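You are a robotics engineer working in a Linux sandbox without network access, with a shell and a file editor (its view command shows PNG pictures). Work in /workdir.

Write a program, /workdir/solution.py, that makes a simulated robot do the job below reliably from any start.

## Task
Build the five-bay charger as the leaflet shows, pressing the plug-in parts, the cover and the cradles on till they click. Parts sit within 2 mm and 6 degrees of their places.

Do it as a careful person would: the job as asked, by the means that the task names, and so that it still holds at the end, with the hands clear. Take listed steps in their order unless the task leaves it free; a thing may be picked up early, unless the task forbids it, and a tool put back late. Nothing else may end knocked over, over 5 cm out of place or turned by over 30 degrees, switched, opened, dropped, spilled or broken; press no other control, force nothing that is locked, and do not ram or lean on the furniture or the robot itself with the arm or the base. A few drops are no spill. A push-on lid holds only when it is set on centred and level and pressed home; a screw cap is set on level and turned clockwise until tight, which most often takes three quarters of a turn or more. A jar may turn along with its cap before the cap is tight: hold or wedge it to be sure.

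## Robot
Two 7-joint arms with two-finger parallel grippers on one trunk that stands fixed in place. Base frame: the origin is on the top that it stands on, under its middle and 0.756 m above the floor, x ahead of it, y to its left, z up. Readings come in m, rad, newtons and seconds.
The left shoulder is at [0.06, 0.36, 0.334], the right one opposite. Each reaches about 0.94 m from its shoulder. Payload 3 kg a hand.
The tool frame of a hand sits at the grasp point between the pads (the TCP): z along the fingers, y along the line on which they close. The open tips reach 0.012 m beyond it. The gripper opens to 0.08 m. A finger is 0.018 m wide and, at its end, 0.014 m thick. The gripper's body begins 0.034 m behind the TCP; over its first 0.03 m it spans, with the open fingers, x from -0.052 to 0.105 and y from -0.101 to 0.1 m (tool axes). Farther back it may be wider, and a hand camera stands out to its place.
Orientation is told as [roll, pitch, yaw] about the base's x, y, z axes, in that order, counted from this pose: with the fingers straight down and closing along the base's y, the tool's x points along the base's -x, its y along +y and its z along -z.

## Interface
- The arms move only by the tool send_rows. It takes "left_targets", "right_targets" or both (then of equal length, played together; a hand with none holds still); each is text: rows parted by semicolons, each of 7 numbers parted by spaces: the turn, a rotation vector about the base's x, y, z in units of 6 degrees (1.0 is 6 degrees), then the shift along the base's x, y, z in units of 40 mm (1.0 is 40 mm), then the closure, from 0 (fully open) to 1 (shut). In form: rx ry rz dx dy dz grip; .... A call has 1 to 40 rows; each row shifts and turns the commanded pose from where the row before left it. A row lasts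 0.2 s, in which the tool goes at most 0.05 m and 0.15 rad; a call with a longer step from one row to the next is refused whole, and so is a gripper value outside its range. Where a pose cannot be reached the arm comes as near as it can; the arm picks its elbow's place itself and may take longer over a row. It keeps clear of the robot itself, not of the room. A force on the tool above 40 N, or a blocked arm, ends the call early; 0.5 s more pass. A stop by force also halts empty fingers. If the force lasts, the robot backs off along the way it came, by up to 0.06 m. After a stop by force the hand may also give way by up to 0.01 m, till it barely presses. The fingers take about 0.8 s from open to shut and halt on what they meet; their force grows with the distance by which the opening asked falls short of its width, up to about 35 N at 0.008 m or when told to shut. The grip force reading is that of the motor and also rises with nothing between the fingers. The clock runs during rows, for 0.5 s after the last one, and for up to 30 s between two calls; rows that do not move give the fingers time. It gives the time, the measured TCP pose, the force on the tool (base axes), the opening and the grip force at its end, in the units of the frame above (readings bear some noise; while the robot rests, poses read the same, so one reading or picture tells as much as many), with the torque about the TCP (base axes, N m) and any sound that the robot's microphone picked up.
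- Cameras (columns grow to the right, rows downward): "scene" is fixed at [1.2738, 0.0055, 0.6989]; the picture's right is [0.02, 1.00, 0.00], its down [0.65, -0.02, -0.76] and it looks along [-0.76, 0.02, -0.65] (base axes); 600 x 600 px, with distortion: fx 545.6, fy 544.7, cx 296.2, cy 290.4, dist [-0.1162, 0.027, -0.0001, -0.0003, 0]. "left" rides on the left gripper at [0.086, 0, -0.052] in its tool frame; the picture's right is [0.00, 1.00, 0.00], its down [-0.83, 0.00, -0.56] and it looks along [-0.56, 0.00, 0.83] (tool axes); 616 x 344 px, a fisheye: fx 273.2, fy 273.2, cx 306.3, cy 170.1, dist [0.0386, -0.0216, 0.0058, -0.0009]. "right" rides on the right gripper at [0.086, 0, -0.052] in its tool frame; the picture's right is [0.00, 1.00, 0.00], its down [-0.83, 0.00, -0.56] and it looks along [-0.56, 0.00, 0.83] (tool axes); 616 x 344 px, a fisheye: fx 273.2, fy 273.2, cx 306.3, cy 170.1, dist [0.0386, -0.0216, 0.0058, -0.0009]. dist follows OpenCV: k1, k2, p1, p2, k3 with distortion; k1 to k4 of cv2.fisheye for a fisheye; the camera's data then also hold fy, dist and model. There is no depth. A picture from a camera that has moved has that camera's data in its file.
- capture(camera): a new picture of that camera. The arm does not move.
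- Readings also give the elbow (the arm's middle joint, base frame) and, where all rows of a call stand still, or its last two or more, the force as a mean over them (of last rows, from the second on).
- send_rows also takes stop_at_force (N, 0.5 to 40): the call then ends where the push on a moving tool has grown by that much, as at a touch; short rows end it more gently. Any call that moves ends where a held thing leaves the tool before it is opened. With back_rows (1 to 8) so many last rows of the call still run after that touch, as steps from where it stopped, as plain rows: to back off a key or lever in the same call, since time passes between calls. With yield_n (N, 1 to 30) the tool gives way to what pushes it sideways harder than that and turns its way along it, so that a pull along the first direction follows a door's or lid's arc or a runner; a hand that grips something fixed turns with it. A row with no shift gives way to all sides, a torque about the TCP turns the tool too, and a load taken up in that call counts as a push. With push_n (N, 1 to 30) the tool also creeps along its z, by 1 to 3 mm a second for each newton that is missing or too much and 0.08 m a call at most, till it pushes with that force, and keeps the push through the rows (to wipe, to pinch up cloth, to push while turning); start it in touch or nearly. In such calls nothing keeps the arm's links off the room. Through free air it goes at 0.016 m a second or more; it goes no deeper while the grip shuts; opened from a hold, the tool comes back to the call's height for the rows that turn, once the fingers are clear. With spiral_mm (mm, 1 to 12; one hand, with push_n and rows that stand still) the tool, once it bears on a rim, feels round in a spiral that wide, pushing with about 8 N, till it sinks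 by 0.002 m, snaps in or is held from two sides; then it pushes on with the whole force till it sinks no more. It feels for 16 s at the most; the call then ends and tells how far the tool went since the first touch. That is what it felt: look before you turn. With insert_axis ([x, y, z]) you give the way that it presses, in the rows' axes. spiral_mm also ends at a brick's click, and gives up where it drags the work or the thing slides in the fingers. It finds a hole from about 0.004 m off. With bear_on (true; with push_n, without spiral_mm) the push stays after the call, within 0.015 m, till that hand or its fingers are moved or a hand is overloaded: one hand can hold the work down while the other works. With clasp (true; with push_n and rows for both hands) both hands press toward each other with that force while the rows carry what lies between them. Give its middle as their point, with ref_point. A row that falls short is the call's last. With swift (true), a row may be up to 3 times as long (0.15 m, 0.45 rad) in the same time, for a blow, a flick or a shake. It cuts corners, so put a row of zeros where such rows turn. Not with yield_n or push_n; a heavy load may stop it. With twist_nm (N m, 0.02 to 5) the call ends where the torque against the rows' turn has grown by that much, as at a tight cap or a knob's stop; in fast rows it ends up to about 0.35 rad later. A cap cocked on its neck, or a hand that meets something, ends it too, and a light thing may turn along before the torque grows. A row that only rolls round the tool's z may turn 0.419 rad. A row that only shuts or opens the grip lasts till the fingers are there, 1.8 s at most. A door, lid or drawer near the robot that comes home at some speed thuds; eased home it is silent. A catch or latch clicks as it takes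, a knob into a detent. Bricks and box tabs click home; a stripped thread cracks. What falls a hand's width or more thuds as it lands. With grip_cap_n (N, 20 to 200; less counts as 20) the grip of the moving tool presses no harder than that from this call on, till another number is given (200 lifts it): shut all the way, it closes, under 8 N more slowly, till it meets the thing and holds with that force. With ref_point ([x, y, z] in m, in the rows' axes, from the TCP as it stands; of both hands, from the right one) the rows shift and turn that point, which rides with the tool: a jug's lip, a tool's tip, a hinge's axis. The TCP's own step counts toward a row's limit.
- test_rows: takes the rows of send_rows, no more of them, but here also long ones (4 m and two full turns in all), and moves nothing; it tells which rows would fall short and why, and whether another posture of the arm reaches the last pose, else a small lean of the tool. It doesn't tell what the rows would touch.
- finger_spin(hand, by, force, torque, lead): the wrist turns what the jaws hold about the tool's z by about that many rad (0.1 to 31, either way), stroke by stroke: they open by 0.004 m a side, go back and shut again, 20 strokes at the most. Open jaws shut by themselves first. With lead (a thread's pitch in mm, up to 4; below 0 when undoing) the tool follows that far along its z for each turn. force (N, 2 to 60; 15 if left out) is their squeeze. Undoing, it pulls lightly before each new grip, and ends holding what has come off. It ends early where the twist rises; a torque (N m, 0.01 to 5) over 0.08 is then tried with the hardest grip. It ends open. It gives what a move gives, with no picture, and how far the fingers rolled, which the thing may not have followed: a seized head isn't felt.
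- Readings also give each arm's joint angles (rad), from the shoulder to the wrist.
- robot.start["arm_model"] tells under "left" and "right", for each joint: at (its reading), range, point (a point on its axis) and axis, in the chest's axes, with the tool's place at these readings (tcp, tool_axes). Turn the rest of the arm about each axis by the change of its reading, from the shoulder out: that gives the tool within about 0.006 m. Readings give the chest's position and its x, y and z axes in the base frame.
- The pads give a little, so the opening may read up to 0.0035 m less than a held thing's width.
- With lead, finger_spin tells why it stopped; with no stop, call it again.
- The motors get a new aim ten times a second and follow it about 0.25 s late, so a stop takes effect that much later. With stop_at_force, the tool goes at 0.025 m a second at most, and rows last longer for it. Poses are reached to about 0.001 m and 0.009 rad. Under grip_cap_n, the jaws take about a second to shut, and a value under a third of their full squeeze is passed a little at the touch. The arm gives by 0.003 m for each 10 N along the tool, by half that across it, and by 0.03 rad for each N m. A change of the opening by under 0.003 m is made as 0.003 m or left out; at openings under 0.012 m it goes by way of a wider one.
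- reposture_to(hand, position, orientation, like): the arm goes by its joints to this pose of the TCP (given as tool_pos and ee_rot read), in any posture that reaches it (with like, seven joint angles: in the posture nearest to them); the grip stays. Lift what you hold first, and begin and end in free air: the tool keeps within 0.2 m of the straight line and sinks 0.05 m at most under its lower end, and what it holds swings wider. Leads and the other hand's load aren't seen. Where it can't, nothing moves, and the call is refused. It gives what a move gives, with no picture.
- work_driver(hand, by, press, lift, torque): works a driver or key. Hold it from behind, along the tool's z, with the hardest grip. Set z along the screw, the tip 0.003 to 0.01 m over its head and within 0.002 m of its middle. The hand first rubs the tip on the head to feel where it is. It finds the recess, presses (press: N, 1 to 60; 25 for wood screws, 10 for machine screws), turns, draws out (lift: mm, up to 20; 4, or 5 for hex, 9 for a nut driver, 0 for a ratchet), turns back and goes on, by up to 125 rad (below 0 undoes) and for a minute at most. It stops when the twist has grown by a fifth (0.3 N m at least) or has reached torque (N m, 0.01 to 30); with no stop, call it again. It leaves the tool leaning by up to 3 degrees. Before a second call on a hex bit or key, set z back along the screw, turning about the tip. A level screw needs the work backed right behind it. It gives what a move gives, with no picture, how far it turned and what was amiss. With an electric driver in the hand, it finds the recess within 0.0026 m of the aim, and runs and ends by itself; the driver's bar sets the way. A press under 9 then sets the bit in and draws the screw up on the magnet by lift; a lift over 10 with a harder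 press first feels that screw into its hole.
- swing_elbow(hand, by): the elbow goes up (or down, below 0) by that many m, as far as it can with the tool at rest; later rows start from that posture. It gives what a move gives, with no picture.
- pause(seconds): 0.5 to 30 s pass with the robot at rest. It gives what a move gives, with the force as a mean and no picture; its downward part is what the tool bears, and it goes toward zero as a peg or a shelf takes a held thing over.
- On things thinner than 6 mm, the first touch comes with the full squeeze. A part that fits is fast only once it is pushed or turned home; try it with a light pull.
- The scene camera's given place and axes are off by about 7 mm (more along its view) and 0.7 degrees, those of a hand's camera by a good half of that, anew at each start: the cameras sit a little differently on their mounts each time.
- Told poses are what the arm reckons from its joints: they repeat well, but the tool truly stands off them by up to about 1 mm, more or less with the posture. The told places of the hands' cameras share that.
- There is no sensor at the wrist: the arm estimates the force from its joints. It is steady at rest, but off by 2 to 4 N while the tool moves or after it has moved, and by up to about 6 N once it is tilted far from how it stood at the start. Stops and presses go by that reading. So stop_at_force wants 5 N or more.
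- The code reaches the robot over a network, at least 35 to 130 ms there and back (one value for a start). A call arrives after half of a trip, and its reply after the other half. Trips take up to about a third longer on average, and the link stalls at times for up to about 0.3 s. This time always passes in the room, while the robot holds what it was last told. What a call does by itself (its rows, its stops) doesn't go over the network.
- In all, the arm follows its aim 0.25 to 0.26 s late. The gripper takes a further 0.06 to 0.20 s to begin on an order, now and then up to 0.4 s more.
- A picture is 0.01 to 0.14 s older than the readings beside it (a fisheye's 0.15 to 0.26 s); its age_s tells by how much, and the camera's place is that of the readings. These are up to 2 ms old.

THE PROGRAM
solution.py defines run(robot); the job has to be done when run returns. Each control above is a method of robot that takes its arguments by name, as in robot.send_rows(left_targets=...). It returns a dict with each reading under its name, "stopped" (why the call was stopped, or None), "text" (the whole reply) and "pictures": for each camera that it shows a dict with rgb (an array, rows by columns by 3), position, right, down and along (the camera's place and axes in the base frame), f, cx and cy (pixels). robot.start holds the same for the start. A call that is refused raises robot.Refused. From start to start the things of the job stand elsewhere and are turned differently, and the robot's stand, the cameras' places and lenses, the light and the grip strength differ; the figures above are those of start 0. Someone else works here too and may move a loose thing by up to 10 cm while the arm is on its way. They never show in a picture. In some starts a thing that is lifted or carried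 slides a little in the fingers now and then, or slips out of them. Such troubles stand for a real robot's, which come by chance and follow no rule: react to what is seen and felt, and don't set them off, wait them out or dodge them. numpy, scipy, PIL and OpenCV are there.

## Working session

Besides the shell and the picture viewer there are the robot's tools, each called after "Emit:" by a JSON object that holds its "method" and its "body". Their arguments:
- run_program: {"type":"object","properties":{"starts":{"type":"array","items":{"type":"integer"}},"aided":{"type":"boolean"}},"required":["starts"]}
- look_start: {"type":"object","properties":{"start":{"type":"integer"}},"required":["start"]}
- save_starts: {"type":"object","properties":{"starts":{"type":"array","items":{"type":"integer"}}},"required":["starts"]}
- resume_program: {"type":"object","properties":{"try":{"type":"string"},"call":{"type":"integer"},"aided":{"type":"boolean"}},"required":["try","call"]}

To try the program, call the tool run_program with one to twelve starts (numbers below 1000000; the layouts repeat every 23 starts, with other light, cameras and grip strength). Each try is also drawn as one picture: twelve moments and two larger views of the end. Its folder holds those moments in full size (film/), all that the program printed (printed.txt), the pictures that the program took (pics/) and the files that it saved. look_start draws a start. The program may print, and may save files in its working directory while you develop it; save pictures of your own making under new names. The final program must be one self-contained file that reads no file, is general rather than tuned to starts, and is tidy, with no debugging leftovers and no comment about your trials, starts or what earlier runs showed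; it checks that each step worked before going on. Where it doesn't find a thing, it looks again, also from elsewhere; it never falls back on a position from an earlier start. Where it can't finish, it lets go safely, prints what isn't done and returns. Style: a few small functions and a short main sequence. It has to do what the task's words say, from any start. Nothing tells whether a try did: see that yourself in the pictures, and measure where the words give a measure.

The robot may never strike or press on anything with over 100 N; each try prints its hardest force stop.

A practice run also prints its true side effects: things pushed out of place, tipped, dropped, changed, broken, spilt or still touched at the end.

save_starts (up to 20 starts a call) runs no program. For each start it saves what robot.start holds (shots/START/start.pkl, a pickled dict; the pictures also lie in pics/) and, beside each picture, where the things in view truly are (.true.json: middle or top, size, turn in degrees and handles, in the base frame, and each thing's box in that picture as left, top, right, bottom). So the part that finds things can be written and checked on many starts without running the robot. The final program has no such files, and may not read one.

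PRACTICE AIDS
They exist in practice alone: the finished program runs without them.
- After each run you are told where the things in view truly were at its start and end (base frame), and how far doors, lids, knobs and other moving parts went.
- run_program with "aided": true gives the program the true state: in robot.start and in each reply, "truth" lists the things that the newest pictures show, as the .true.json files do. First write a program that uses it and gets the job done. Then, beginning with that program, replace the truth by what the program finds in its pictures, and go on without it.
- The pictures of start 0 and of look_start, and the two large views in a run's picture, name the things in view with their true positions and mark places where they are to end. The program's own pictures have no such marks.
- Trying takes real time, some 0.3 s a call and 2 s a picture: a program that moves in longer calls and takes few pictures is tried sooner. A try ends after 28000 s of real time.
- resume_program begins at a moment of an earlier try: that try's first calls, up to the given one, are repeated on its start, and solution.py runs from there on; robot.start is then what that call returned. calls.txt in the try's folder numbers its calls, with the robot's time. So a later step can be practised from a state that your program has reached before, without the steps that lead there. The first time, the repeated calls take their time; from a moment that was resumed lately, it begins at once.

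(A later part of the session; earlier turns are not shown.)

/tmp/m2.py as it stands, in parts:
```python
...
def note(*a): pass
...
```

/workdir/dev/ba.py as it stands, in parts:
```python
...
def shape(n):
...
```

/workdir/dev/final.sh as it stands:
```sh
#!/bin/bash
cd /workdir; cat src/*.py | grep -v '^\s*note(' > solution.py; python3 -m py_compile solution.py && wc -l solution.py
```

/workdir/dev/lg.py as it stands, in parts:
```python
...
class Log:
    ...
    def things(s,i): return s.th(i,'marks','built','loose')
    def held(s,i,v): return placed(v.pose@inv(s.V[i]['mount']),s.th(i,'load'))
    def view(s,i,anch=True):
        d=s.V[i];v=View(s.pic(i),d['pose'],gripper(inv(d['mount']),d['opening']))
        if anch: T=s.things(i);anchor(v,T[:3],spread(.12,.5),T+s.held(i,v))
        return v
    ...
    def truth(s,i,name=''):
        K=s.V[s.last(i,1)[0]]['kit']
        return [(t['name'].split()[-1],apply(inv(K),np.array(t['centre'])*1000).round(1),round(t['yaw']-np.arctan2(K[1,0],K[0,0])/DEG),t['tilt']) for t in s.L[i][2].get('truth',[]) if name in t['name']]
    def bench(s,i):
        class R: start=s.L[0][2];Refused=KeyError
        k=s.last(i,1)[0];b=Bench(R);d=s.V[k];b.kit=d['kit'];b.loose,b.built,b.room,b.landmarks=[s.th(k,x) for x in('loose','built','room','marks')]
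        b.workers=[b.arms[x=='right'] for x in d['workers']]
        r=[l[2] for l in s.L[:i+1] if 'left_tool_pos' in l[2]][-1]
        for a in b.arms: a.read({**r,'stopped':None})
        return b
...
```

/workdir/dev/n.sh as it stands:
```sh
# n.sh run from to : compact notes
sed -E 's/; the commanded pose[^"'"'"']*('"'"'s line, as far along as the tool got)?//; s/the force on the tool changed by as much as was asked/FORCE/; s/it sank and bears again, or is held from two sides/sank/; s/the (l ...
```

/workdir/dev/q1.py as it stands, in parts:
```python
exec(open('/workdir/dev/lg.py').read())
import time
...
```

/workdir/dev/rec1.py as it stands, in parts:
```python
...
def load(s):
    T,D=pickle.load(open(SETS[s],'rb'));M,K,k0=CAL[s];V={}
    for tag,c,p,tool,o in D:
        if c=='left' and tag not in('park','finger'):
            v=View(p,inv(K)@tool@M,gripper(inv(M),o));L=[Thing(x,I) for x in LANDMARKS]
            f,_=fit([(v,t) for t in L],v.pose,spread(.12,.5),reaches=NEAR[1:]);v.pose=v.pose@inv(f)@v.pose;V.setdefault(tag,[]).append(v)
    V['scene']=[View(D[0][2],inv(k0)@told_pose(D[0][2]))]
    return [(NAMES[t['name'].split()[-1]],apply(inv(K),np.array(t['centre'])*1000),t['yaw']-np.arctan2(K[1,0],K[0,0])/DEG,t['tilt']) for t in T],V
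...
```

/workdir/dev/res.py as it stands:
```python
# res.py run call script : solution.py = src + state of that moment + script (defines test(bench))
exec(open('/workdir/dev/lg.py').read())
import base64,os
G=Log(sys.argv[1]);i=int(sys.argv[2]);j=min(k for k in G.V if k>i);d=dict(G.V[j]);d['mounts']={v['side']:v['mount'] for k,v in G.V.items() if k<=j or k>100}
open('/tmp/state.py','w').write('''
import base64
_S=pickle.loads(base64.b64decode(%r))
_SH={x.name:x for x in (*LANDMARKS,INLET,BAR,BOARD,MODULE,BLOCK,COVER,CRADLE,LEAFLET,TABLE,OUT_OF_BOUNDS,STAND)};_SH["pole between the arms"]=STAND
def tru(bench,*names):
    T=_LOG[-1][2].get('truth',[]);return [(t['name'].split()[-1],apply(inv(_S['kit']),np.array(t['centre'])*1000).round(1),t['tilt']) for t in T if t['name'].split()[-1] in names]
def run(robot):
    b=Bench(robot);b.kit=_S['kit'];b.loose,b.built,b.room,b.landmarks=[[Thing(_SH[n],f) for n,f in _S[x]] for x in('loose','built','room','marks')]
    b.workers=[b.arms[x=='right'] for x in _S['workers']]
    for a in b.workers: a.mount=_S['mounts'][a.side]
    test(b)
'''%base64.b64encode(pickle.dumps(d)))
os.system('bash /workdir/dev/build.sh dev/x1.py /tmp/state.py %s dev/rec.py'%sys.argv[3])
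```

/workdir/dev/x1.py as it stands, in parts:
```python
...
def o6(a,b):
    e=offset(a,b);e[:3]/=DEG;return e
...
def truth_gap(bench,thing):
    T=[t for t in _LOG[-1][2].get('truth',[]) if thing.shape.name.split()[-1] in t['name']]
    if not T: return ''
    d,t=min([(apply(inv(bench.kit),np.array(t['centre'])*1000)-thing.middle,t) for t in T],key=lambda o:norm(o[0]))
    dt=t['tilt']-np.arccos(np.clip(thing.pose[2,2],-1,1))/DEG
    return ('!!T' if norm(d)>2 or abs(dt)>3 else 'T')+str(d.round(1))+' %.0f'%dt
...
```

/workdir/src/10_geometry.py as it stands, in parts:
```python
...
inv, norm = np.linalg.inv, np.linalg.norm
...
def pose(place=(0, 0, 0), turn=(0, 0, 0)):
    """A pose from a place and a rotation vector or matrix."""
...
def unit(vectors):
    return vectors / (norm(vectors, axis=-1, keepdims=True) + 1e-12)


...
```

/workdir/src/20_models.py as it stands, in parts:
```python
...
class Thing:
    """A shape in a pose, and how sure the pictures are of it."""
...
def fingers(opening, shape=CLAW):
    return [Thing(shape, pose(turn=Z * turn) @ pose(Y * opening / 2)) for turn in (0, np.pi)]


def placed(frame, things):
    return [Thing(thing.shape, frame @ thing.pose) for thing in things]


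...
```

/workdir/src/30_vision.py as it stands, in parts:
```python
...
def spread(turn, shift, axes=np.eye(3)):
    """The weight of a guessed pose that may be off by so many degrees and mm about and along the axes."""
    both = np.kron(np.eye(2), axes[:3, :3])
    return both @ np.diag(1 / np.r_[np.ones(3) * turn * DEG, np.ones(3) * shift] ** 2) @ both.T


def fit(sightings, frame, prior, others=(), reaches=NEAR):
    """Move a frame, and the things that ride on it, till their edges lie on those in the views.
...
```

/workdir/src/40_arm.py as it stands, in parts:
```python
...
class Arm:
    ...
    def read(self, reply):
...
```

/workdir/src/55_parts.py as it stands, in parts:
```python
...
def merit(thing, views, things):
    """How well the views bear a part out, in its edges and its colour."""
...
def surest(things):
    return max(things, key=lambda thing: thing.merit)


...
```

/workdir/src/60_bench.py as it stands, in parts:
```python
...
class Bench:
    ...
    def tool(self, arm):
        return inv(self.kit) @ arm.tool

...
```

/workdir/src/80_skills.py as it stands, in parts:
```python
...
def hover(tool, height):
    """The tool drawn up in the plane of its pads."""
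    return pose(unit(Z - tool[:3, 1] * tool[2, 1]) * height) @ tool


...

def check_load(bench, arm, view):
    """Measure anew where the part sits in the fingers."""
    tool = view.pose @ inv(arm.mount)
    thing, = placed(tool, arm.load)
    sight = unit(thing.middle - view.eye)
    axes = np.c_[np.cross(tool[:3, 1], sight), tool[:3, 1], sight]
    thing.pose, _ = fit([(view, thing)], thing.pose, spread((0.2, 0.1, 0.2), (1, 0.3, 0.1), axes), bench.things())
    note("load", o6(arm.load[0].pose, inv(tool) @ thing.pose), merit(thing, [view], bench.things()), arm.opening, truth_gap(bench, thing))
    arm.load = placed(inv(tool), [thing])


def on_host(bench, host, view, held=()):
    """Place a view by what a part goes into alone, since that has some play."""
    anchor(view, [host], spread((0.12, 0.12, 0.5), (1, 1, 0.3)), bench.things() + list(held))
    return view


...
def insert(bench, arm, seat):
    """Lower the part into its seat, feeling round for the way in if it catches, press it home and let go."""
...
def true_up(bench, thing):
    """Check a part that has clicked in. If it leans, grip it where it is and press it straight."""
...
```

```bash
cd /workdir && kill 8840; bash dev/n.sh 028_start74 785 880 200 | grep -v "line\|load"; echo; grep "load.*!!T" runs/02[78]*/notes.txt runs/01[5-9]*/notes.txt runs/02[0-2]*/notes.txt | sed 's/runs.//;s/.notes.txt//;s/  */ /g' | cut -c1-150 | head -70; grep -h " load " runs/02[78]*/notes.txt | grep -v '!!T' | sed 's/.*\] \([0-9.]*\) \([0-9.]*\) .*/\1 \2/' | python3 -c "
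import sys,numpy as np
A=np.array([[float(x) for x in l.split()[:2]] for l in sys.stdin if len(l.split())==2])
for w in sorted(set(A[:,1].round())): m=A[A[:,1].round()==w,0];print(w,len(m),np.percentile(m,[0,5,25,50]).round(2))"
```

```text
[831] inspect cradle [-309.3 -23.85 14.49] 16 ([-309.9, -24.6, 14.1], .78
[831] plan 5.25 left 48.0 [0 0 -10.] twist 0 tilt [10, 10, 10] [-46 0 36.] [0 0 1.]
[837] last look [-.27 -.1 -.09 .37 .45 -.02] .72 .78 124
[839] gripped 48.0 47.4 [.04 -.18 .45] [-1.2 -.8 .9]
[850] TEXT ["stop 12: FORCE"]
[850] down [-.08 -.41 -.31 1.1 -.09 4.99] [-.4 .5 1.] 
[851] TEXT ['went: [-.0025, .0006, .0002]', 'stop 12: sank']
[852] spiral [-.29 -.79 .45 -1.9 .51 2.19] [.6 .2 -.1]
[853] TEXT ['heard: snap']
[854] push [-.3 -.59 .43 -1.3 .51 .69] [-.6 1.1 19.7] True [-.22 .13 -1.]
[863] SEATED cradle [-.44 .5 .65 -1.37 -.06 1.08] .83
[869] inspect cradle [-318.54 -87.3 9.84] 16 ([-318.3, -88.3, 9.3], .71
[869] plan 4.61 left 48.0 [0 0 -8.] twist 0 tilt [27, 0, 0] [92 0 36.] [0 0 1.]
[872] last look [-.09 .17 -.1 -.69 .02 .39] .68 .71 141
[874] gripped 48.0 47.4 [.07 .02 -.92] [-.4 -.1 -1.1]

027_start49:[90] load [ 0.05 0. -0.04 0.15 -0.04 0.23] 0.7 12.8 !!T[ 0.1 1. -1.9] 1
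027_start49:[92] load [ 0.03 -0. -0.02 -0.09 -0. -0.1 ] 0.7 12.8 !!T[ 0.9 0.9 -1.8] 1
027_start49:[128] load [ 0. 0.01 0. -0. 0. 0. ] 0.66 15.0 !!T[-0.7 1.3 -1.6] -0
027_start49:[132] load [0. 0.01 0. 0. 0. 0.01] 0.65 15.0 !!T[-0.8 0.3 -1.9] -0
027_start49:[163] load [-0.01 -0.01 0.01 0.02 -0.04 0.01] 0.65 15.0 !!T[ 0.6 0.1 -2.2] 1
027_start49:[165] load [-0. -0. 0.02 0.01 -0. 0.02] 0.65 15.0 !!T[ 1.2 0.1 -2.5] -0
027_start49:[192] load [-0.07 0.02 -0.06 -0.14 -0.03 -0.31] 0.55 13.6 !!T[ 1.5 0.4 -1.7] -0
027_start49:[198] load [-0.04 0.01 0.01 -0.01 -0.02 -0.05] 0.44 13.6 !!T[ 0.4 0.3 -2.1] -0
027_start49:[264] load [ 0.02 0. -0.03 -0.1 0.15 -0.14] 0.43 10.6 !!T[ 0.4 1.2 -1.8] 0
027_start49:[288] load [ 0.01 0. -0.02 0.01 -0.07 0. ] 0.55 11.0 !!T[ 0.3 1.5 -1.8] 1
027_start49:[318] load [ 0. 0.01 0.01 -0.25 0.1 -0.36] 0.68 13.0 !!T[ 0.5 0.2 -2.2] -0
027_start49:[320] load [ 0. 0.01 0. -0.01 0. -0.02] 0.69 13.0 !!T[ 0.2 -0.1 -2. ] -0
027_start49:[350] load [-0.01 0. 0. 0.01 0.01 0.01] 0.59 12.6 !!T[ 0.5 1.6 -1.4] -0
027_start49:[408] load [ 0.02 0. -0.01 -0.06 0.05 -0.09] 0.58 11.0 !!T[ 1.5 0.6 -1.4] -0
027_start49:[410] load [ 0.03 0.01 -0.01 0. -0.04 -0.01] 0.6 11.0 !!T[ 1.1 0.4 -1.6] -1
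027_start49:[412] load [-0.01 -0. -0.02 0.06 -0.06 0.07] 0.61 11.0 !!T[ 1.7 0.7 -1.7] 0
027_start49:[449] load [-0.03 -0. 0.03 0.05 -0.18 0.06] 0.48 12.6 !!T[ 0.1 0.2 -2.1] 0
027_start49:[577] load [ 0.03 0.01 0.04 -0.18 0.39 -0.22] 0.5 57.2 !!T[ 0.6 0.6 -1.9] -0
027_start49:[579] load [ 0.02 0.01 0.08 -0.03 0.04 -0.03] 0.5 57.2 !!T[ 1.3 0.9 -1.5] -0
027_start49:[581] load [0.02 0.01 0. 0. 0. 0.01] 0.51 57.2 !!T[ 1.3 0.8 -1.4] -0
027_start49:[614] load [-0.04 0. 0.06 0.33 -0.03 0.52] 0.55 37.0 !!T[ 2. -0.3 -2.4] -0
027_start49:[616] load [-0.03 0. 0.04 -0.02 -0. 0. ] 0.56 37.0 !!T[ 1.7 0.2 -2. ] -0
027_start49:[689] load [ 0.04 -0.01 -0.03 -0.08 0.15 -0.12] 0.5 47.4 !!T[-0.8 0.6 -2.3] -0
027_start56:[280] load [ 0.01 0. -0. 0. -0.01 -0. ] 0.47 12.9 !!T[-0. 1.9 -0.6] -0
027_start56:[487] load [0.01 0. 0.02 0.11 0.06 0.13] 0.46 10.8 !!T[-1.8 0.7 -0.6] -0
027_start56:[696] load [ 0.03 -0.04 -0.03 0.29 0.09 0.39] 0.65 37.2 !!T[-0.6 -0.9 -1.8] -0
027_start56:[760] load [ 0. -0.03 -0.01 -0.03 -0. -0.05] 0.62 37.2 !!T[ 0.3 -1.3 -1.5] -0
027_start57:[374] load [-0.01 0. 0.01 -0.02 0.03 -0.05] 0.54 12.9 !!T[ 0.8 -1. -1.9] 0
027_start57:[678] load [-0.03 0.02 0. 1.1 -0.18 1.64] 0.65 37.2 !!T[-0.8 -1.2 -1.6] 1
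027_start57:[680] load [-0.01 0.02 -0.01 -0. -0.06 0.01] 0.6 37.2 !!T[-0.5 -1.8 -2.3] 1
027_start57:[788] load [ 0.01 -0.01 0.01 0.13 -0.06 0.16] 0.44 47.4 !!T[ 1.5 1.4 -0.9] -0
027_start62:[316] load [-0.01 0. 0.01 -0.33 -0.14 -0.52] 0.51 12.6 !!T[-1.5 2. -0.1] 1
027_start62:[318] load [-0.01 0. 0.01 0.01 -0.06 0. ] 0.51 12.6 !!T[-1.3 1.6 0.1] 1
027_start62:[320] load [-0.01 0. 0.01 0.01 -0.03 -0. ] 0.51 12.6 !!T[-1.7 1.7 0.2] 1
027_start64:[90] load [-0.02 -0. 0. -0.11 -0.02 -0.12] 0.76 12.9 !!T[-1.4 0.6 -1.5] -0
027_start64:[123] load [ 0.01 0.03 -0.05 -0.02 -0.08 -0.03] 0.65 15.0 !!T[-1.9 0.6 -0.5] 1
027_start64:[125] load [ 0.01 0.02 0. -0. 0.01 -0. ] 0.7 15.0 !!T[-3. 0.2 -0.8] 1
027_start64:[129] load [0.01 0.01 0. 0.01 0. 0. ] 0.67 15.0 !!T[-2.1 -0.2 -1.1] 1
027_start64:[190] load [-0.02 0.02 -0.01 -0.07 -0.01 -0.02] 0.55 13.8 !!T[-1.7 -0.7 -1.6] -0
027_start64:[252] load [-0. 0.01 0. -0. -0.02 -0.01] 0.67 13.2 !!T[-0.9 -0.7 -1.7] -0
027_start64:[277] load [-0.02 -0. 0.01 0.03 -0.04 0.03] 0.5 12.6 !!T[-3.3 1.9 -1.4] 1
027_start64:[279] load [-0.01 -0. 0.01 -0.06 -0.04 -0.08] 0.57 12.6 !!T[-3.2 0.9 -1. ] 1
027_start64:[281] load [-0.01 -0. 0. 0. -0.01 0. ] 0.56 12.6 !!T[-2.1 0.7 -0.5] 1
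027_start64:[283] load [-0. -0. 0. 0.02 -0.02 0.02] 0.56 12.6 !!T[-2.2 0.3 -0.8] 1
027_start64:[320] load [-0.02 -0. -0.01 0.19 -0.12 0.26] 0.64 12.9 !!T[-1.1 -1.5 -1. ] 0
027_start64:[348] load [-0.01 0. 0.01 0.11 -0.18 0.15] 0.58 11.1 !!T[-2.6 -0. -1.4] -0
027_start64:[350] load [-0.03 0. 0.02 0.02 -0.08 0.02] 0.56 11.1 !!T[-2.7 -0.6 -1. ] 1
027_start64:[383] load [-0.01 0. 0.01 0.09 -0. 0.13] 0.54 12.9 !!T[-1.9 -1.2 -1.1] 0
027_start64:[385] load [ 0. -0. -0.01 0.03 -0.09 0.04] 0.6 12.9 !!T[-1.1 -1.8 -1. ] 1
027_start64:[409] load [ 0.01 -0. 0. 0.16 -0.12 0.22] 0.62 11.1 !!T[-1.8 1. -1.9] 1
027_start64:[411] load [ 0.06 -0. -0.01 0. 0.07 0. ] 0.61 11.1 !!T[-2. 0.2 -0.8] 1
027_start64:[446] load [ 0.01 -0. -0.01 -0.24 0.02 -0.33] 0.48 13.2 !!T[-1.6 -1.2 -1.3] -0
027_start64:[504] load [ 0.01 0.01 -0.02 -0.26 -0.27 -0.36] 0.72 23.1 !!T[-1. -1.1 -2.2] -0
027_start64:[506] load [ 0.01 0.01 0. 0. -0.09 0. ] 0.76 23.1 !!T[-0.6 -1.6 -1.6] -0
027_start64:[531] load [-0. 0. -0.02 0.12 -0.11 0.17] 0.7 12.9 !!T[-1.4 -1. -1.3] 0
027_start64:[533] load [ 0. 0. -0.01 -0. -0.03 0.01] 0.73 12.9 !!T[-1.5 -1.6 -0.9] 0
027_start64:[697] load [-0.04 -0.01 0.04 -0.01 -0. -0.03] 0.67 47.4 !!T[-1.1 -0.2 -2. ] 1
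027_start65:[292] load [ 0.02 0. -0.02 -0.24 0.06 -0.35] 0.52 12.6 !!T[-2. 1. 1.] 1
027_start65:[332] load [ 0.01 -0. -0.01 -0.5 -0.02 -0.74] 0.53 12.6 !!T[-3. 1.1 -0.3] -0
027_start66:[275] load [ 0. -0. -0. 0.16 -0.02 0.2 ] 0.48 12.6 !!T[-1.7 1.2 0.6] -0
027_start67:[87] load [-0.01 -0.01 -0.01 0.21 -0.1 0.34] 0.77 12.9 !!T[-0. -0.5 -3.2] -0
027_start67:[89] load [-0.01 -0. 0.01 -0.06 -0.01 -0.05] 0.71 12.9 !!T[ 0.2 0.1 -2.5] -0
027_start67:[91] load [-0.02 -0.01 0.02 -0.04 0. -0.03] 0.69 12.9 !!T[-1. -0.6 -2.4] -0
027_start67:[125] load [-0.01 -0.01 -0.02 -0.67 -0.13 -0.94] 0.23 15.1 !!T[-1. -0.3 -5.9] -0
027_start67:[127] load [ 0. -0.01 -0.05 1.01 0.05 1.49] 0.38 15.1 !!T[-0.9 -0.2 -3.9] -0
027_start67:[129] load [-0. 0.03 0.02 0.99 -0.04 1.42] 0.52 15.1 !!T[ 0.5 -0.1 -2.1] -0
027_start67:[131] load [ 0. 0.04 -0.03 -0.02 0.03 0.02] 0.38 15.1 !!T[-0.1 -0.5 -2.5] -0
027_start67:[133] load [-0. 0.05 0.01 0. -0.02 0.05] 0.39 15.1 !!T[ 0. -0.6 -2.2] -0
027_start67:[217] load [-0.01 -0.01 0.03 -0.09 -0.01 -0.12] 0.47 13.8 !!T[-0.1 -0.9 -2.3] -0
027_start67:[316] load [ 0.01 -0. -0.01 -0.06 0.02 -0.08] 0.47 12.8 !!T[-1.3 0.6 -1.4] -0
10.0 2 [0.54 0.54 0.56 0.57]
11.0 146 [0.38 0.42 0.52 0.57]
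12.0 9 [0.43 0.43 0.46 0.47]
13.0 261 [0.2  0.45 0.5  0.61]
14.0 51 [0.38 0.4  0.44 0.51]
15.0 90 [0.29 0.35 0.62 0.65]
21.0 46 [0.38 0.42 0.52 0.59]
23.0 8 [0.41 0.41 0.52 0.66]
37.0 83 [0.54 0.56 0.6  0.65]
47.0 50 [0.26 0.33 0.42 0.6 ]
48.0 112 [0.28 0.4  0.5  0.58]
57.0 33 [0.26 0.3  0.43 0.47]
58.0 18 [0.39 0.42 0.46 0.5 ]
63.0 2 [0.58 0.58 0.58 0.59]
69.0 5 [0.26 0.27 0.32 0.36]
```

```bash
cd /workdir && cat > dev/sl.py <<'E'
exec(open('/workdir/dev/lg.py').read())
import os
out=[]
for f in sorted(glob.glob('runs/02[78]*/notes.txt'))[int(sys.argv[1])::2]:
    run=f.split('/')[1]
    if not os.path.exists(f.replace('notes.txt','log.pkl')): continue
    L=Log(run)
    for l in open(f):
        if '] load ' not in l: continue
        i=int(l[1:l.index(']')]);v=L.view(i);T=L.things(i);thing,=L.held(i,v);tool=v.pose@inv(L.V[i]['mount'])
        sight=unit(thing.middle-v.eye);axes=np.c_[np.cross(tool[:3,1],sight),tool[:3,1],sight];down=-unit(Z-tool[:3,1]*tool[2,1])
        R=[]
        for d in (0,2.5,5,7.5):
            t=Thing(thing.shape,pose(down*d)@thing.pose)
            t.pose,_=fit([(v,t)],t.pose,spread((0.2,0.1,0.2),(1,0.3,0.1),axes),T)
            R.append((merit(t,[v],T),t.middle-thing.middle))
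        tr=[np.array(t[1])-thing.middle for t in L.truth(i,thing.shape.name.split()[-1])];tr=min(tr,key=norm) if tr else Z*99
        out.append((run,i,thing.shape.name,R,tr,tool[2,2]))
pickle.dump(out,open('/tmp/sl%s.pkl'%sys.argv[1],'wb'))
E
python3 dev/sl.py 0 & python3 dev/sl.py 1; wait; cat > /tmp/a.py <<'E'
import pickle,numpy as np
np.set_printoptions(suppress=True,precision=1)
O=sum([pickle.load(open('/tmp/sl%d.pkl'%k,'rb')) for k in (0,1)],[]);print(len(O))
for run,i,n,R,tr,c in sorted(O,key=lambda o:o[:2]):
    m=np.array([r[0] for r in R]);k=1+m[1:].argmax()
    if m[k]>m[0]+0.06 or 3.6<np.linalg.norm(tr)<30: print(run,i,n[:9],' '.join('%.2f'%x for x in m),R[0][1],R[k][1],'T',tr,'%.2f'%c)
E
python3 /tmp/a.py | sed 's/  */ /g'
```

```text
1055
027_start49 90 power inl 0.70 0.76 0.33 0.32 [-0. 0.2 -0.2] [-0.1 -1.1 -1.4] T [-0. 0.8 -1.8] -0.98
027_start49 381 contact b 0.60 0.69 0.73 0.69 [ 0.1 -0.7 -0.1] [ 0.1 -0.6 -5. ] T [-0.4 0.7 -1.8] -0.64
027_start49 383 contact b 0.63 0.71 0.72 0.67 [ 0. -0. -0.] [ 0.1 0.2 -5. ] T [-0. 0.1 -1.9] -0.65
027_start49 579 cover 0.50 0.63 0.26 0.20 [-0. -0. 0.] [-0.7 0.1 -1.5] T [ 1.3 0.6 -1.8] -1.00
027_start49 581 cover 0.51 0.63 0.26 0.21 [ 0. -0. -0.] [-0.6 0.1 -1.5] T [ 1.3 0.5 -1.6] -1.00
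027_start56 86 power inl 0.69 0.75 0.39 0.33 [ 0.1 0.1 -0.1] [ 0.1 -1.2 -1. ] T [ 0.4 0.4 -1.6] -1.00
027_start56 88 power inl 0.66 0.73 0.38 0.30 [-0. -0. 0.] [ 0. -1.3 -0.9] T [-0.3 -0.1 -1.4] -1.00
027_start57 89 power inl 0.72 0.78 0.34 0.30 [ 0.1 0.4 -0.7] [ 0. -0.8 -1.4] T [ 0.7 1.1 -1. ] -1.00
027_start57 91 power inl 0.72 0.78 0.33 0.27 [ 0. 0. -0.] [-0. -1.2 -0.7] T [-0.1 0.7 -1. ] -1.00
027_start57 502 contact b 0.61 0.64 0.70 0.67 [-0. 0.4 0. ] [-0. 0.4 -5. ] T [-0.3 -0.4 0.7] -0.64
027_start62 84 power inl 0.71 0.77 0.36 0.29 [ 0. -0. -0.] [ 0. -1.1 -0.6] T [-0.3 1. -1.2] -1.00
027_start62 86 power inl 0.72 0.79 0.36 0.30 [ 0. -0. 0.] [ 0. -1.1 -0.6] T [-0.3 0.2 -0.8] -1.00
027_start62 88 power inl 0.71 0.78 0.37 0.32 [-0. -0. -0.] [-0. -1.1 -0.6] T [ 0.2 0.6 -0.6] -1.00
027_start62 548 cover 0.28 0.57 0.24 0.16 [-0. -0.1 0. ] [ 0.7 0.4 -1.5] T [ 0.1 0.8 -1.3] -1.00
027_start64 92 power inl 0.78 0.84 0.37 0.32 [-0. -0. -0.] [ 0. -1.2 -0.8] T [-1. 0.7 -1.3] -1.00
027_start64 94 power inl 0.76 0.83 0.38 0.34 [ 0. 0. -0.] [ 0. -1.2 -0.9] T [-1.1 -0.3 -1.2] -1.00
027_start64 604 cover 0.46 0.60 0.34 0.19 [ 0. -0.1 -0. ] [ 0.8 0.3 -1.3] T [-0.8 0.2 -1.4] -1.00
027_start66 437 contact b 0.52 0.54 0.61 0.66 [ 0.2 0.2 -0. ] [ 0.3 0.1 -7.5] T [ 0.2 -0.8 0.3] -0.64
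027_start66 439 contact b 0.51 0.57 0.64 0.66 [ 0. 0.1 -0. ] [ 0.2 -0.1 -7.5] T [-0.2 -0.1 -0.4] -0.64
027_start66 594 cover 0.48 0.60 0.31 0.28 [-0.1 -0.3 -0.1] [ 0.6 -0. -1.5] T [-0.5 0.8 -0.3] -1.00
027_start66 596 cover 0.50 0.56 0.27 0.19 [ 0. -0.3 -0. ] [ 0.7 0.2 -1.4] T [-0. -0.1 -0.2] -1.00
027_start67 125 ballast b 0.23 0.52 0.51 0.16 [ 0.7 -0.1 0.9] [-0.3 -0.1 -3. ] T [-0.3 -0.2 -4.5] -1.00
027_start67 127 ballast b 0.38 0.40 0.59 0.39 [-1. 0.1 -1.5] [ 0. -0. -4.9] T [-1.9 -0.2 -5.4] -1.00
027_start67 129 ballast b 0.52 0.57 0.51 0.17 [-1. -0. -1.4] [ 0. -0.1 -2.5] T [-0.5 -0.3 -3.7] -1.00
027_start67 131 ballast b 0.38 0.46 0.17 0.11 [ 0. 0. -0.] [ 1. -0. -1.1] T [ 0.2 -0.3 -2.8] -1.00
027_start67 133 ballast b 0.39 0.46 0.14 0.09 [ 0. -0. -0.1] [ 1. -0. -1.1] T [-0. -0.6 -2. ] -1.00
027_start67 392 contact b 0.62 0.71 0.72 0.70 [0.1 0.2 0. ] [ 0.1 0.3 -5. ] T [-0.4 -0.4 -1.7] -0.64
027_start67 394 contact b 0.67 0.75 0.72 0.67 [ 0. -0. -0.] [ 0. 0.1 -2.5] T [-0.2 -0.4 -0.8] -0.64
027_start67 629 cover 0.56 0.46 0.56 0.34 [-0.4 -0.1 -0.7] [ 0.4 -0.1 -4.3] T [-1.1 -0.2 -4. ] -1.00
027_start67 631 cover 0.60 0.44 0.56 0.29 [ 0. -0. -0.] [ 0.8 0.2 -3.7] T [-1.1 -0.6 -3.9] -1.00
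027_start67 633 cover 0.57 0.45 0.59 0.27 [ 0. -0. -0.] [ 0.8 0.2 -3.7] T [-0.6 -0.7 -3.7] -1.00
027_start68 315 controlle 0.44 0.58 0.35 0.18 [-0. 0.4 -0.5] [-0. -0.5 -1.8] T [-0.2 -0.2 -1.3] -1.00
027_start68 417 contact b 0.66 0.71 0.75 0.74 [0. 0.4 0. ] [ 0. 0.5 -5. ] T [ 0.3 0.8 -0.2] -0.64
027_start68 419 contact b 0.64 0.70 0.73 0.73 [ 0. -0. -0.] [-0. 0.1 -7.5] T [ 0.1 -0.5 -0.8] -0.64
027_start68 558 contact b 0.65 0.67 0.73 0.74 [ 0. 0. -0.] [ 0.1 0.1 -7.5] T [-0.1 -0.4 0.1] -0.64
028_start69 113 power inl 0.58 0.64 0.38 0.32 [-0.1 -0. 0. ] [-0. -1.1 -1.1] T [ 0.1 -0.4 -0.4] -1.00
028_start69 629 cover 0.39 0.54 0.21 0.23 [-0. 0.2 -0.1] [ 0.8 -0.2 -1.5] T [-0.1 0.3 -0.8] -1.00
028_start70 230 controlle 0.48 0.48 0.27 0.43 [ 0. 0.3 -0.5] [ 0. -0.5 -1.4] T [ 0.9 0.6 -3.6] -0.98
028_start70 330 contact b 0.26 0.22 0.20 0.22 [ 0.2 -0.2 0.7] [-0. -0.2 -2.3] T [ 3.3 -0.4 -2. ] -0.98
028_start70 378 contact b 0.60 0.67 0.69 0.68 [0.1 0.3 0. ] [ 0.1 0.6 -5. ] T [1.8 1.1 2. ] -0.64
028_start70 380 contact b 0.61 0.68 0.69 0.67 [ 0. 0.1 -0. ] [-0.1 0.3 -5. ] T [-0.3 1.6 -0.4] -0.64
028_start70 478 contact b 0.59 0.67 0.69 0.67 [0.1 0.1 0. ] [ 0.1 0.4 -5. ] T [2. 0.8 1.2] -0.64
028_start70 480 contact b 0.61 0.68 0.71 0.67 [ 0. 0. -0.] [ 0.1 0.3 -5. ] T [-0.4 0.8 0. ] -0.64
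028_start70 682 cover 0.45 0.53 0.14 0.18 [0.1 0.1 0.1] [ 0.8 0. -1.4] T [ 1.3 0.1 -1.7] -1.00
028_start73 92 power inl 0.76 0.83 0.30 0.25 [-0. -0. -0.] [-0.1 -1.2 -0.8] T [-0.4 -0.3 -1.1] -1.00
028_start74 85 power inl 0.70 0.81 0.36 0.35 [-0.1 0.5 -0.8] [-0.1 -0.7 -1.5] T [ 0.8 1.4 -0.3] -1.00
028_start74 87 power inl 0.68 0.79 0.35 0.31 [-0. -0. -0.] [-0.1 -1.2 -0.7] T [ 0.5 1.6 -2.2] -1.00
028_start74 429 contact b 0.57 0.63 0.69 0.69 [ 0. -0.4 -0. ] [ 0.1 -0.4 -5. ] T [ 0.2 0.3 -0.2] -0.64
028_start74 431 contact b 0.58 0.64 0.68 0.68 [ 0. -0.1 -0. ] [ 0.1 -0. -5. ] T [ 0. 0.2 -1. ] -0.64
028_start74 523 contact b 0.56 0.62 0.67 0.67 [ 0. -0.6 -0. ] [ 0.1 -0.7 -7.5] T [0.9 0.1 0.6] -0.64
028_start74 525 contact b 0.56 0.60 0.65 0.65 [ 0. -0.1 -0. ] [-0. -0. -7.5] T [ 0. -0. -0.4] -0.64
028_start74 768 cradle 0.20 0.36 0.56 0.55 [ 0.1 -0.2 0.3] [-0.1 0.5 -5.7] T [ 0.2 2. -6. ] -1.00
028_start74 770 cradle 0.16 0.18 0.60 0.55 [-0. -0.5 0.7] [-0.2 0.7 -6. ] T [ 0.2 1.1 -6.3] -1.00
028_start75 376 contact b 0.54 0.61 0.66 0.66 [ 0.1 -0.2 -0. ] [ 0.1 -0. -7.5] T [0.2 0.1 0.5] -0.64
028_start75 378 contact b 0.57 0.63 0.68 0.65 [ 0.1 -0.1 -0. ] [ 0.1 0.1 -5. ] T [-0.1 -0.9 -0.6] -0.64
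028_start75 716 contact b 0.66 0.73 0.72 0.69 [ 0.1 -0.2 -0. ] [ 0.1 -0.1 -2.5] T [-0.3 -0.3 0. ] -0.64
028_start75 793 cover 0.37 0.39 0.58 0.34 [ 0.2 -0.1 -0.3] [-0.3 0.1 -4.4] T [-0. -1.3 -4.8] -1.00
028_start75 795 cover 0.34 0.44 0.59 0.33 [ 0.7 -0.3 -1. ] [-0.4 0.2 -4.1] T [-0.2 -1.5 -5.1] -1.00
028_start75 797 cover 0.39 0.32 0.39 0.32 [ 0.2 -0.2 -0.3] [ 0. 0.1 -5.1] T [-0.5 -0.1 -4.1] -1.00
028_start75 805 cover 0.33 0.34 0.41 0.19 [-0. 0. -0.1] [-0.3 -0. -4.5] T [-1.3 0. -3.8] -1.00
028_start78 92 power inl 0.75 0.82 0.39 0.33 [-0. -0. -0.] [ 0.1 -1.2 -0.7] T [ 0.2 0.5 -1.2] -1.00
028_start78 94 power inl 0.76 0.82 0.42 0.40 [ 0. 0. -0.] [ 0.1 -1.2 -0.8] T [ 0.4 0. -0.5] -1.00
028_start78 326 contact b 0.62 0.70 0.74 0.72 [0. 0.2 0. ] [-0.1 0.4 -5. ] T [ 0.8 -0.1 -0.3] -0.64
028_start78 328 contact b 0.71 0.77 0.78 0.70 [ 0. 0. -0.] [-0.2 0.3 -5. ] T [ 0.5 -1. -0.5] -0.65
028_start78 546 contact b 0.62 0.70 0.73 0.69 [0. 0.2 0. ] [-0.1 0.3 -5. ] T [0.9 0.7 0.3] -0.64
028_start78 548 contact b 0.66 0.72 0.73 0.67 [-0. -0. -0.] [-0.2 0.1 -5. ] T [ 0.7 -0.2 0.3] -0.64
028_start81 88 power inl 0.71 0.77 0.38 0.26 [ 0. -0. 0.] [-0. -1.3 -1.4] T [ 0.1 -0.1 -0.2] -0.98
028_start81 595 cover 0.52 0.58 0.26 0.26 [0. 0. 0.] [ 0.6 -0.1 -1.6] T [-0.2 -1.1 -1.3] -1.00
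028_start86 278 contact b 0.52 0.62 0.62 0.63 [-0.2 -0.2 0. ] [-0.1 -0.2 -7.5] T [ 0.3 0.6 -1.5] -0.64
028_start86 280 contact b 0.56 0.61 0.63 0.64 [-0. 0. -0.] [ 0. -0. -7.5] T [ 0.7 -0.3 1.3] -0.64
028_start86 374 contact b 0.57 0.64 0.70 0.69 [-0.2 -0. -0. ] [-0.1 -0. -5. ] T [-0.7 -0.2 1.1] -0.63
```

```bash
cd /workdir && cat > /tmp/e.py <<'E'
s=open('src/80_skills.py').read()
a=s.index('def check_load');b=s.index('def on_host')
s=s[:a]+'''def check_load(bench, arm, view):
    """Measure anew where the part sits in the fingers. It counts as having slid down if that fits clearly better."""
    tool, things = view.pose @ inv(arm.mount), bench.things()
    options = [thing for slide in (0, 2.5, 5, 7.5) for thing in placed(hover(tool, -slide), arm.load)]
    sight = unit(options[0].middle - view.eye)
    prior = spread((0.2, 0.1, 0.2), (1, 0.3, 0.1), np.c_[np.cross(tool[:3, 1], sight), tool[:3, 1], sight])
    for thing in options:
        thing.pose, _ = fit([(view, thing)], thing.pose, prior, things)
        thing.merit = merit(thing, [view], things) + 0.19 * (thing is options[0])
    note("load", o6(arm.load[0].pose, inv(tool) @ surest(options).pose), merit(surest(options), [view], things), arm.opening, truth_gap(bench, surest(options)), "SLID" * (surest(options) is not options[0]))
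    arm.load = placed(inv(tool), [surest(options)])


'''+s[b:]
open('src/80_skills.py','w').write(s)
E
python3 /tmp/e.py; cat > /tmp/t.py <<'E'
def test(b):
    arm=b.arms[_S['side']=='right'];arm.load=[Thing(_SH[n],f) for n,f in _S['load']];arm.width=38;arm.jaws=0
    insert(b,arm,pose((92,0,36)));true_up(b,b.built[-1]);print('done',arm.clicked)
E
python3 dev/res.py 028_start74 767 /tmp/t.py
```

```text
1512 solution.py
```

Emit:
{"method": "resume_program", "body": {"try": "028_start74", "call": 767, "aided": true}}

```text
start 74: the program ran to its end; ended at 1225 s after 24 calls; force stops 0; side effects: none; picture: runs/029_start74/film.png
truly, at the start (base frame, m): power inlet middle [0.336, -0.004, 0.007], turned -88.0 degrees; ballast bar middle [0.3, 0.102, 0.004], turned -23.0 degrees; ballast bar middle [0.678, 0.367, 0.004], turned -139.0 degrees; charger circuit board middle [0.55, 0.161, 0.012], turned 38.0 degrees; contact block middle [0.809, 0.244, 0.005], turned 70.0 degrees; contact block middle [0.839, 0.21, 0.005], turned 106.0 degrees; contact block middle [0.608, 0.153, 0.005], turned -141.0 degrees; contact block middle [0.773, 0.139, 0.005], turned -18.0 degrees; contact block middle [0.762, 0.309, 0.005], turned -131.0 degrees; controller module middle [0.89, 0.349, -0.003], turned 29.0 degrees; charger cover middle [0.498, 0.227, 0.013], turned 38.0 degrees; charger cradle middle [0.568, -0.033, 0.014], turned -11.0 degrees; charger cradle middle [0.372, -0.124, 0.014], turned 111.0 degrees; charger cradle middle [0.411, -0.178, 0.009], turned -52.0 degrees; charger cradle middle [0.412, 0.004, 0.014], turned 38.0 degrees; charger cradle middle [0.24, -0.022, 0.012], turned 161.0 degrees
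truly, at the end (base frame, m): power inlet middle [0.701, 0.162, 0.012], turned 39.0 degrees; charger circuit board middle [0.607, 0.086, 0.017], turned 39.0 degrees; contact block middle [0.675, 0.148, 0.028], turned 38.0 degrees; contact block middle [0.603, 0.091, 0.028], turned 38.0 degrees; contact block middle [0.639, 0.12, 0.028], turned -142.0 degrees; contact block middle [0.531, 0.034, 0.028], turned -141.0 degrees; contact block middle [0.567, 0.062, 0.028], turned 39.0 degrees; charger cover middle [0.607, 0.087, 0.025], turned 39.0 degrees; charger cradle middle [0.535, 0.03, 0.045], turned 38.0 degrees; charger cradle middle [0.679, 0.144, 0.045], turned 38.0 degrees; charger cradle middle [0.412, -0.179, 0.009], turned -52.0 degrees; charger cradle middle [0.607, 0.087, 0.045], turned 39.0 degrees; charger cradle middle [0.24, -0.022, 0.012], turned 160.0 degrees; charger base middle [0.607, 0.087, 0.009], turned 39.0 degrees; charger kit pallet middle [0.561, 0.146, -0.001], turned 38.0 degrees; charger leaflet middle [0.389, 0.368, 0.123], turned 41.0 degrees
done True
```

```bash
cd /workdir && bash dev/n.sh 029_start74 0 100 200; bash dev/final.sh; grep -n "note\|_HOME\|o6(\|truth\|open(" solution.py; python3 - <<'E'
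import ast,builtins,re
s=open('/workdir/solution.py').read();t=ast.parse(s)
top=[n.name for n in ast.walk(t) if isinstance(n,(ast.FunctionDef,ast.ClassDef))]+[x.id for n in t.body if isinstance(n,ast.Assign) for x in ast.walk(n.targets[0]) if isinstance(x,ast.Name)]+[(a.asname or a.name) for n in t.body if isinstance(n,(ast.Import,ast.ImportFrom)) for a in n.names]
print('unused',[n for n in top if len(re.findall(r'\b'+n+r'\b',s))<2])
stored={n.id for n in ast.walk(t) if isinstance(n,ast.Name) and isinstance(n.ctx,ast.Store)}|{n.arg for n in ast.walk(t) if isinstance(n,ast.arg)}|{n.name for n in ast.walk(t) if isinstance(n,ast.ExceptHandler)}
print('undefined',{n.id for n in ast.walk(t) if isinstance(n,ast.Name)}-stored-set(top)-set(dir(builtins)))
for f in ast.walk(t):
    if isinstance(f,ast.FunctionDef):
        st={n.id for n in ast.walk(f) if isinstance(n,ast.Name) and isinstance(n.ctx,ast.Store)};ld={n.id for n in ast.walk(f) if isinstance(n,ast.Name) and isinstance(n.ctx,ast.Load)}
        if st-ld-{'_'}: print(f.name,st-ld)
print(max(map(len,s.split('\n'))))
E
md5sum solution.py
```

```text
[2] load [.02 -.02 -.04 .47 -.09 5.68] .55 36.9 T[-.7 .8 -.5] 2 SLID
[2] line [.15 -.08 .02 -.93 1.3 -7.08] .73
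[4] load [.01 -.03 -.03 -.01 -.02 -.03] .46 36.9 T[-.7 .4 -1.1] 2 
[4] line [.12 -.13 -.05 .86 -.45 .41] .71
[6] load [.01 0 -.03 .05 0 .04] .55 36.9 T[-.2 1 -.2] 2 
[6] line [-.19 .18 -.15 -.62 .42 -1.06] .68
[8] load [.02 -.01 -.05 .42 .07 .52] .69 36.9 T[-.1 .8 -.4] 2 
[8] line [.2 -.15 -.13 .7 -.57 1.05] .69
[10] load [0 -.03 -.03 -.1 -.01 -.11] .42 36.9 T[-.3 1 -.6] 2 
[10] line [.19 -.13 .38 -.37 .16 -.36] .7
[11] TEXT ["stop 13: FORCE"]
[11] down [-.02 -.28 -.44 1.09 .26 5.26] [-.9 0 .5] 
[12] TEXT ['went: [-.0011, .0, -.0029]', 'stop 12: sank']
[13] spiral [1.6 .25 -.05 -.41 .36 2.36] [-3.2 .8 1.3]
[14] TEXT ['heard: snap']
[15] push [1.35 .2 -.05 -.41 .66 .66] [-2.6 1.5 21.4] True [-.24 .08 -1.]
[24] SEATED cradle [-.47 -.09 -.41 .12 .06 1.18] .76
[24] time 45.02 2.29
1441 solution.py
unused ['run']
undefined set()
120
ae2a60f3fe0b3cdc2c550a4cfc041022  solution.py
```

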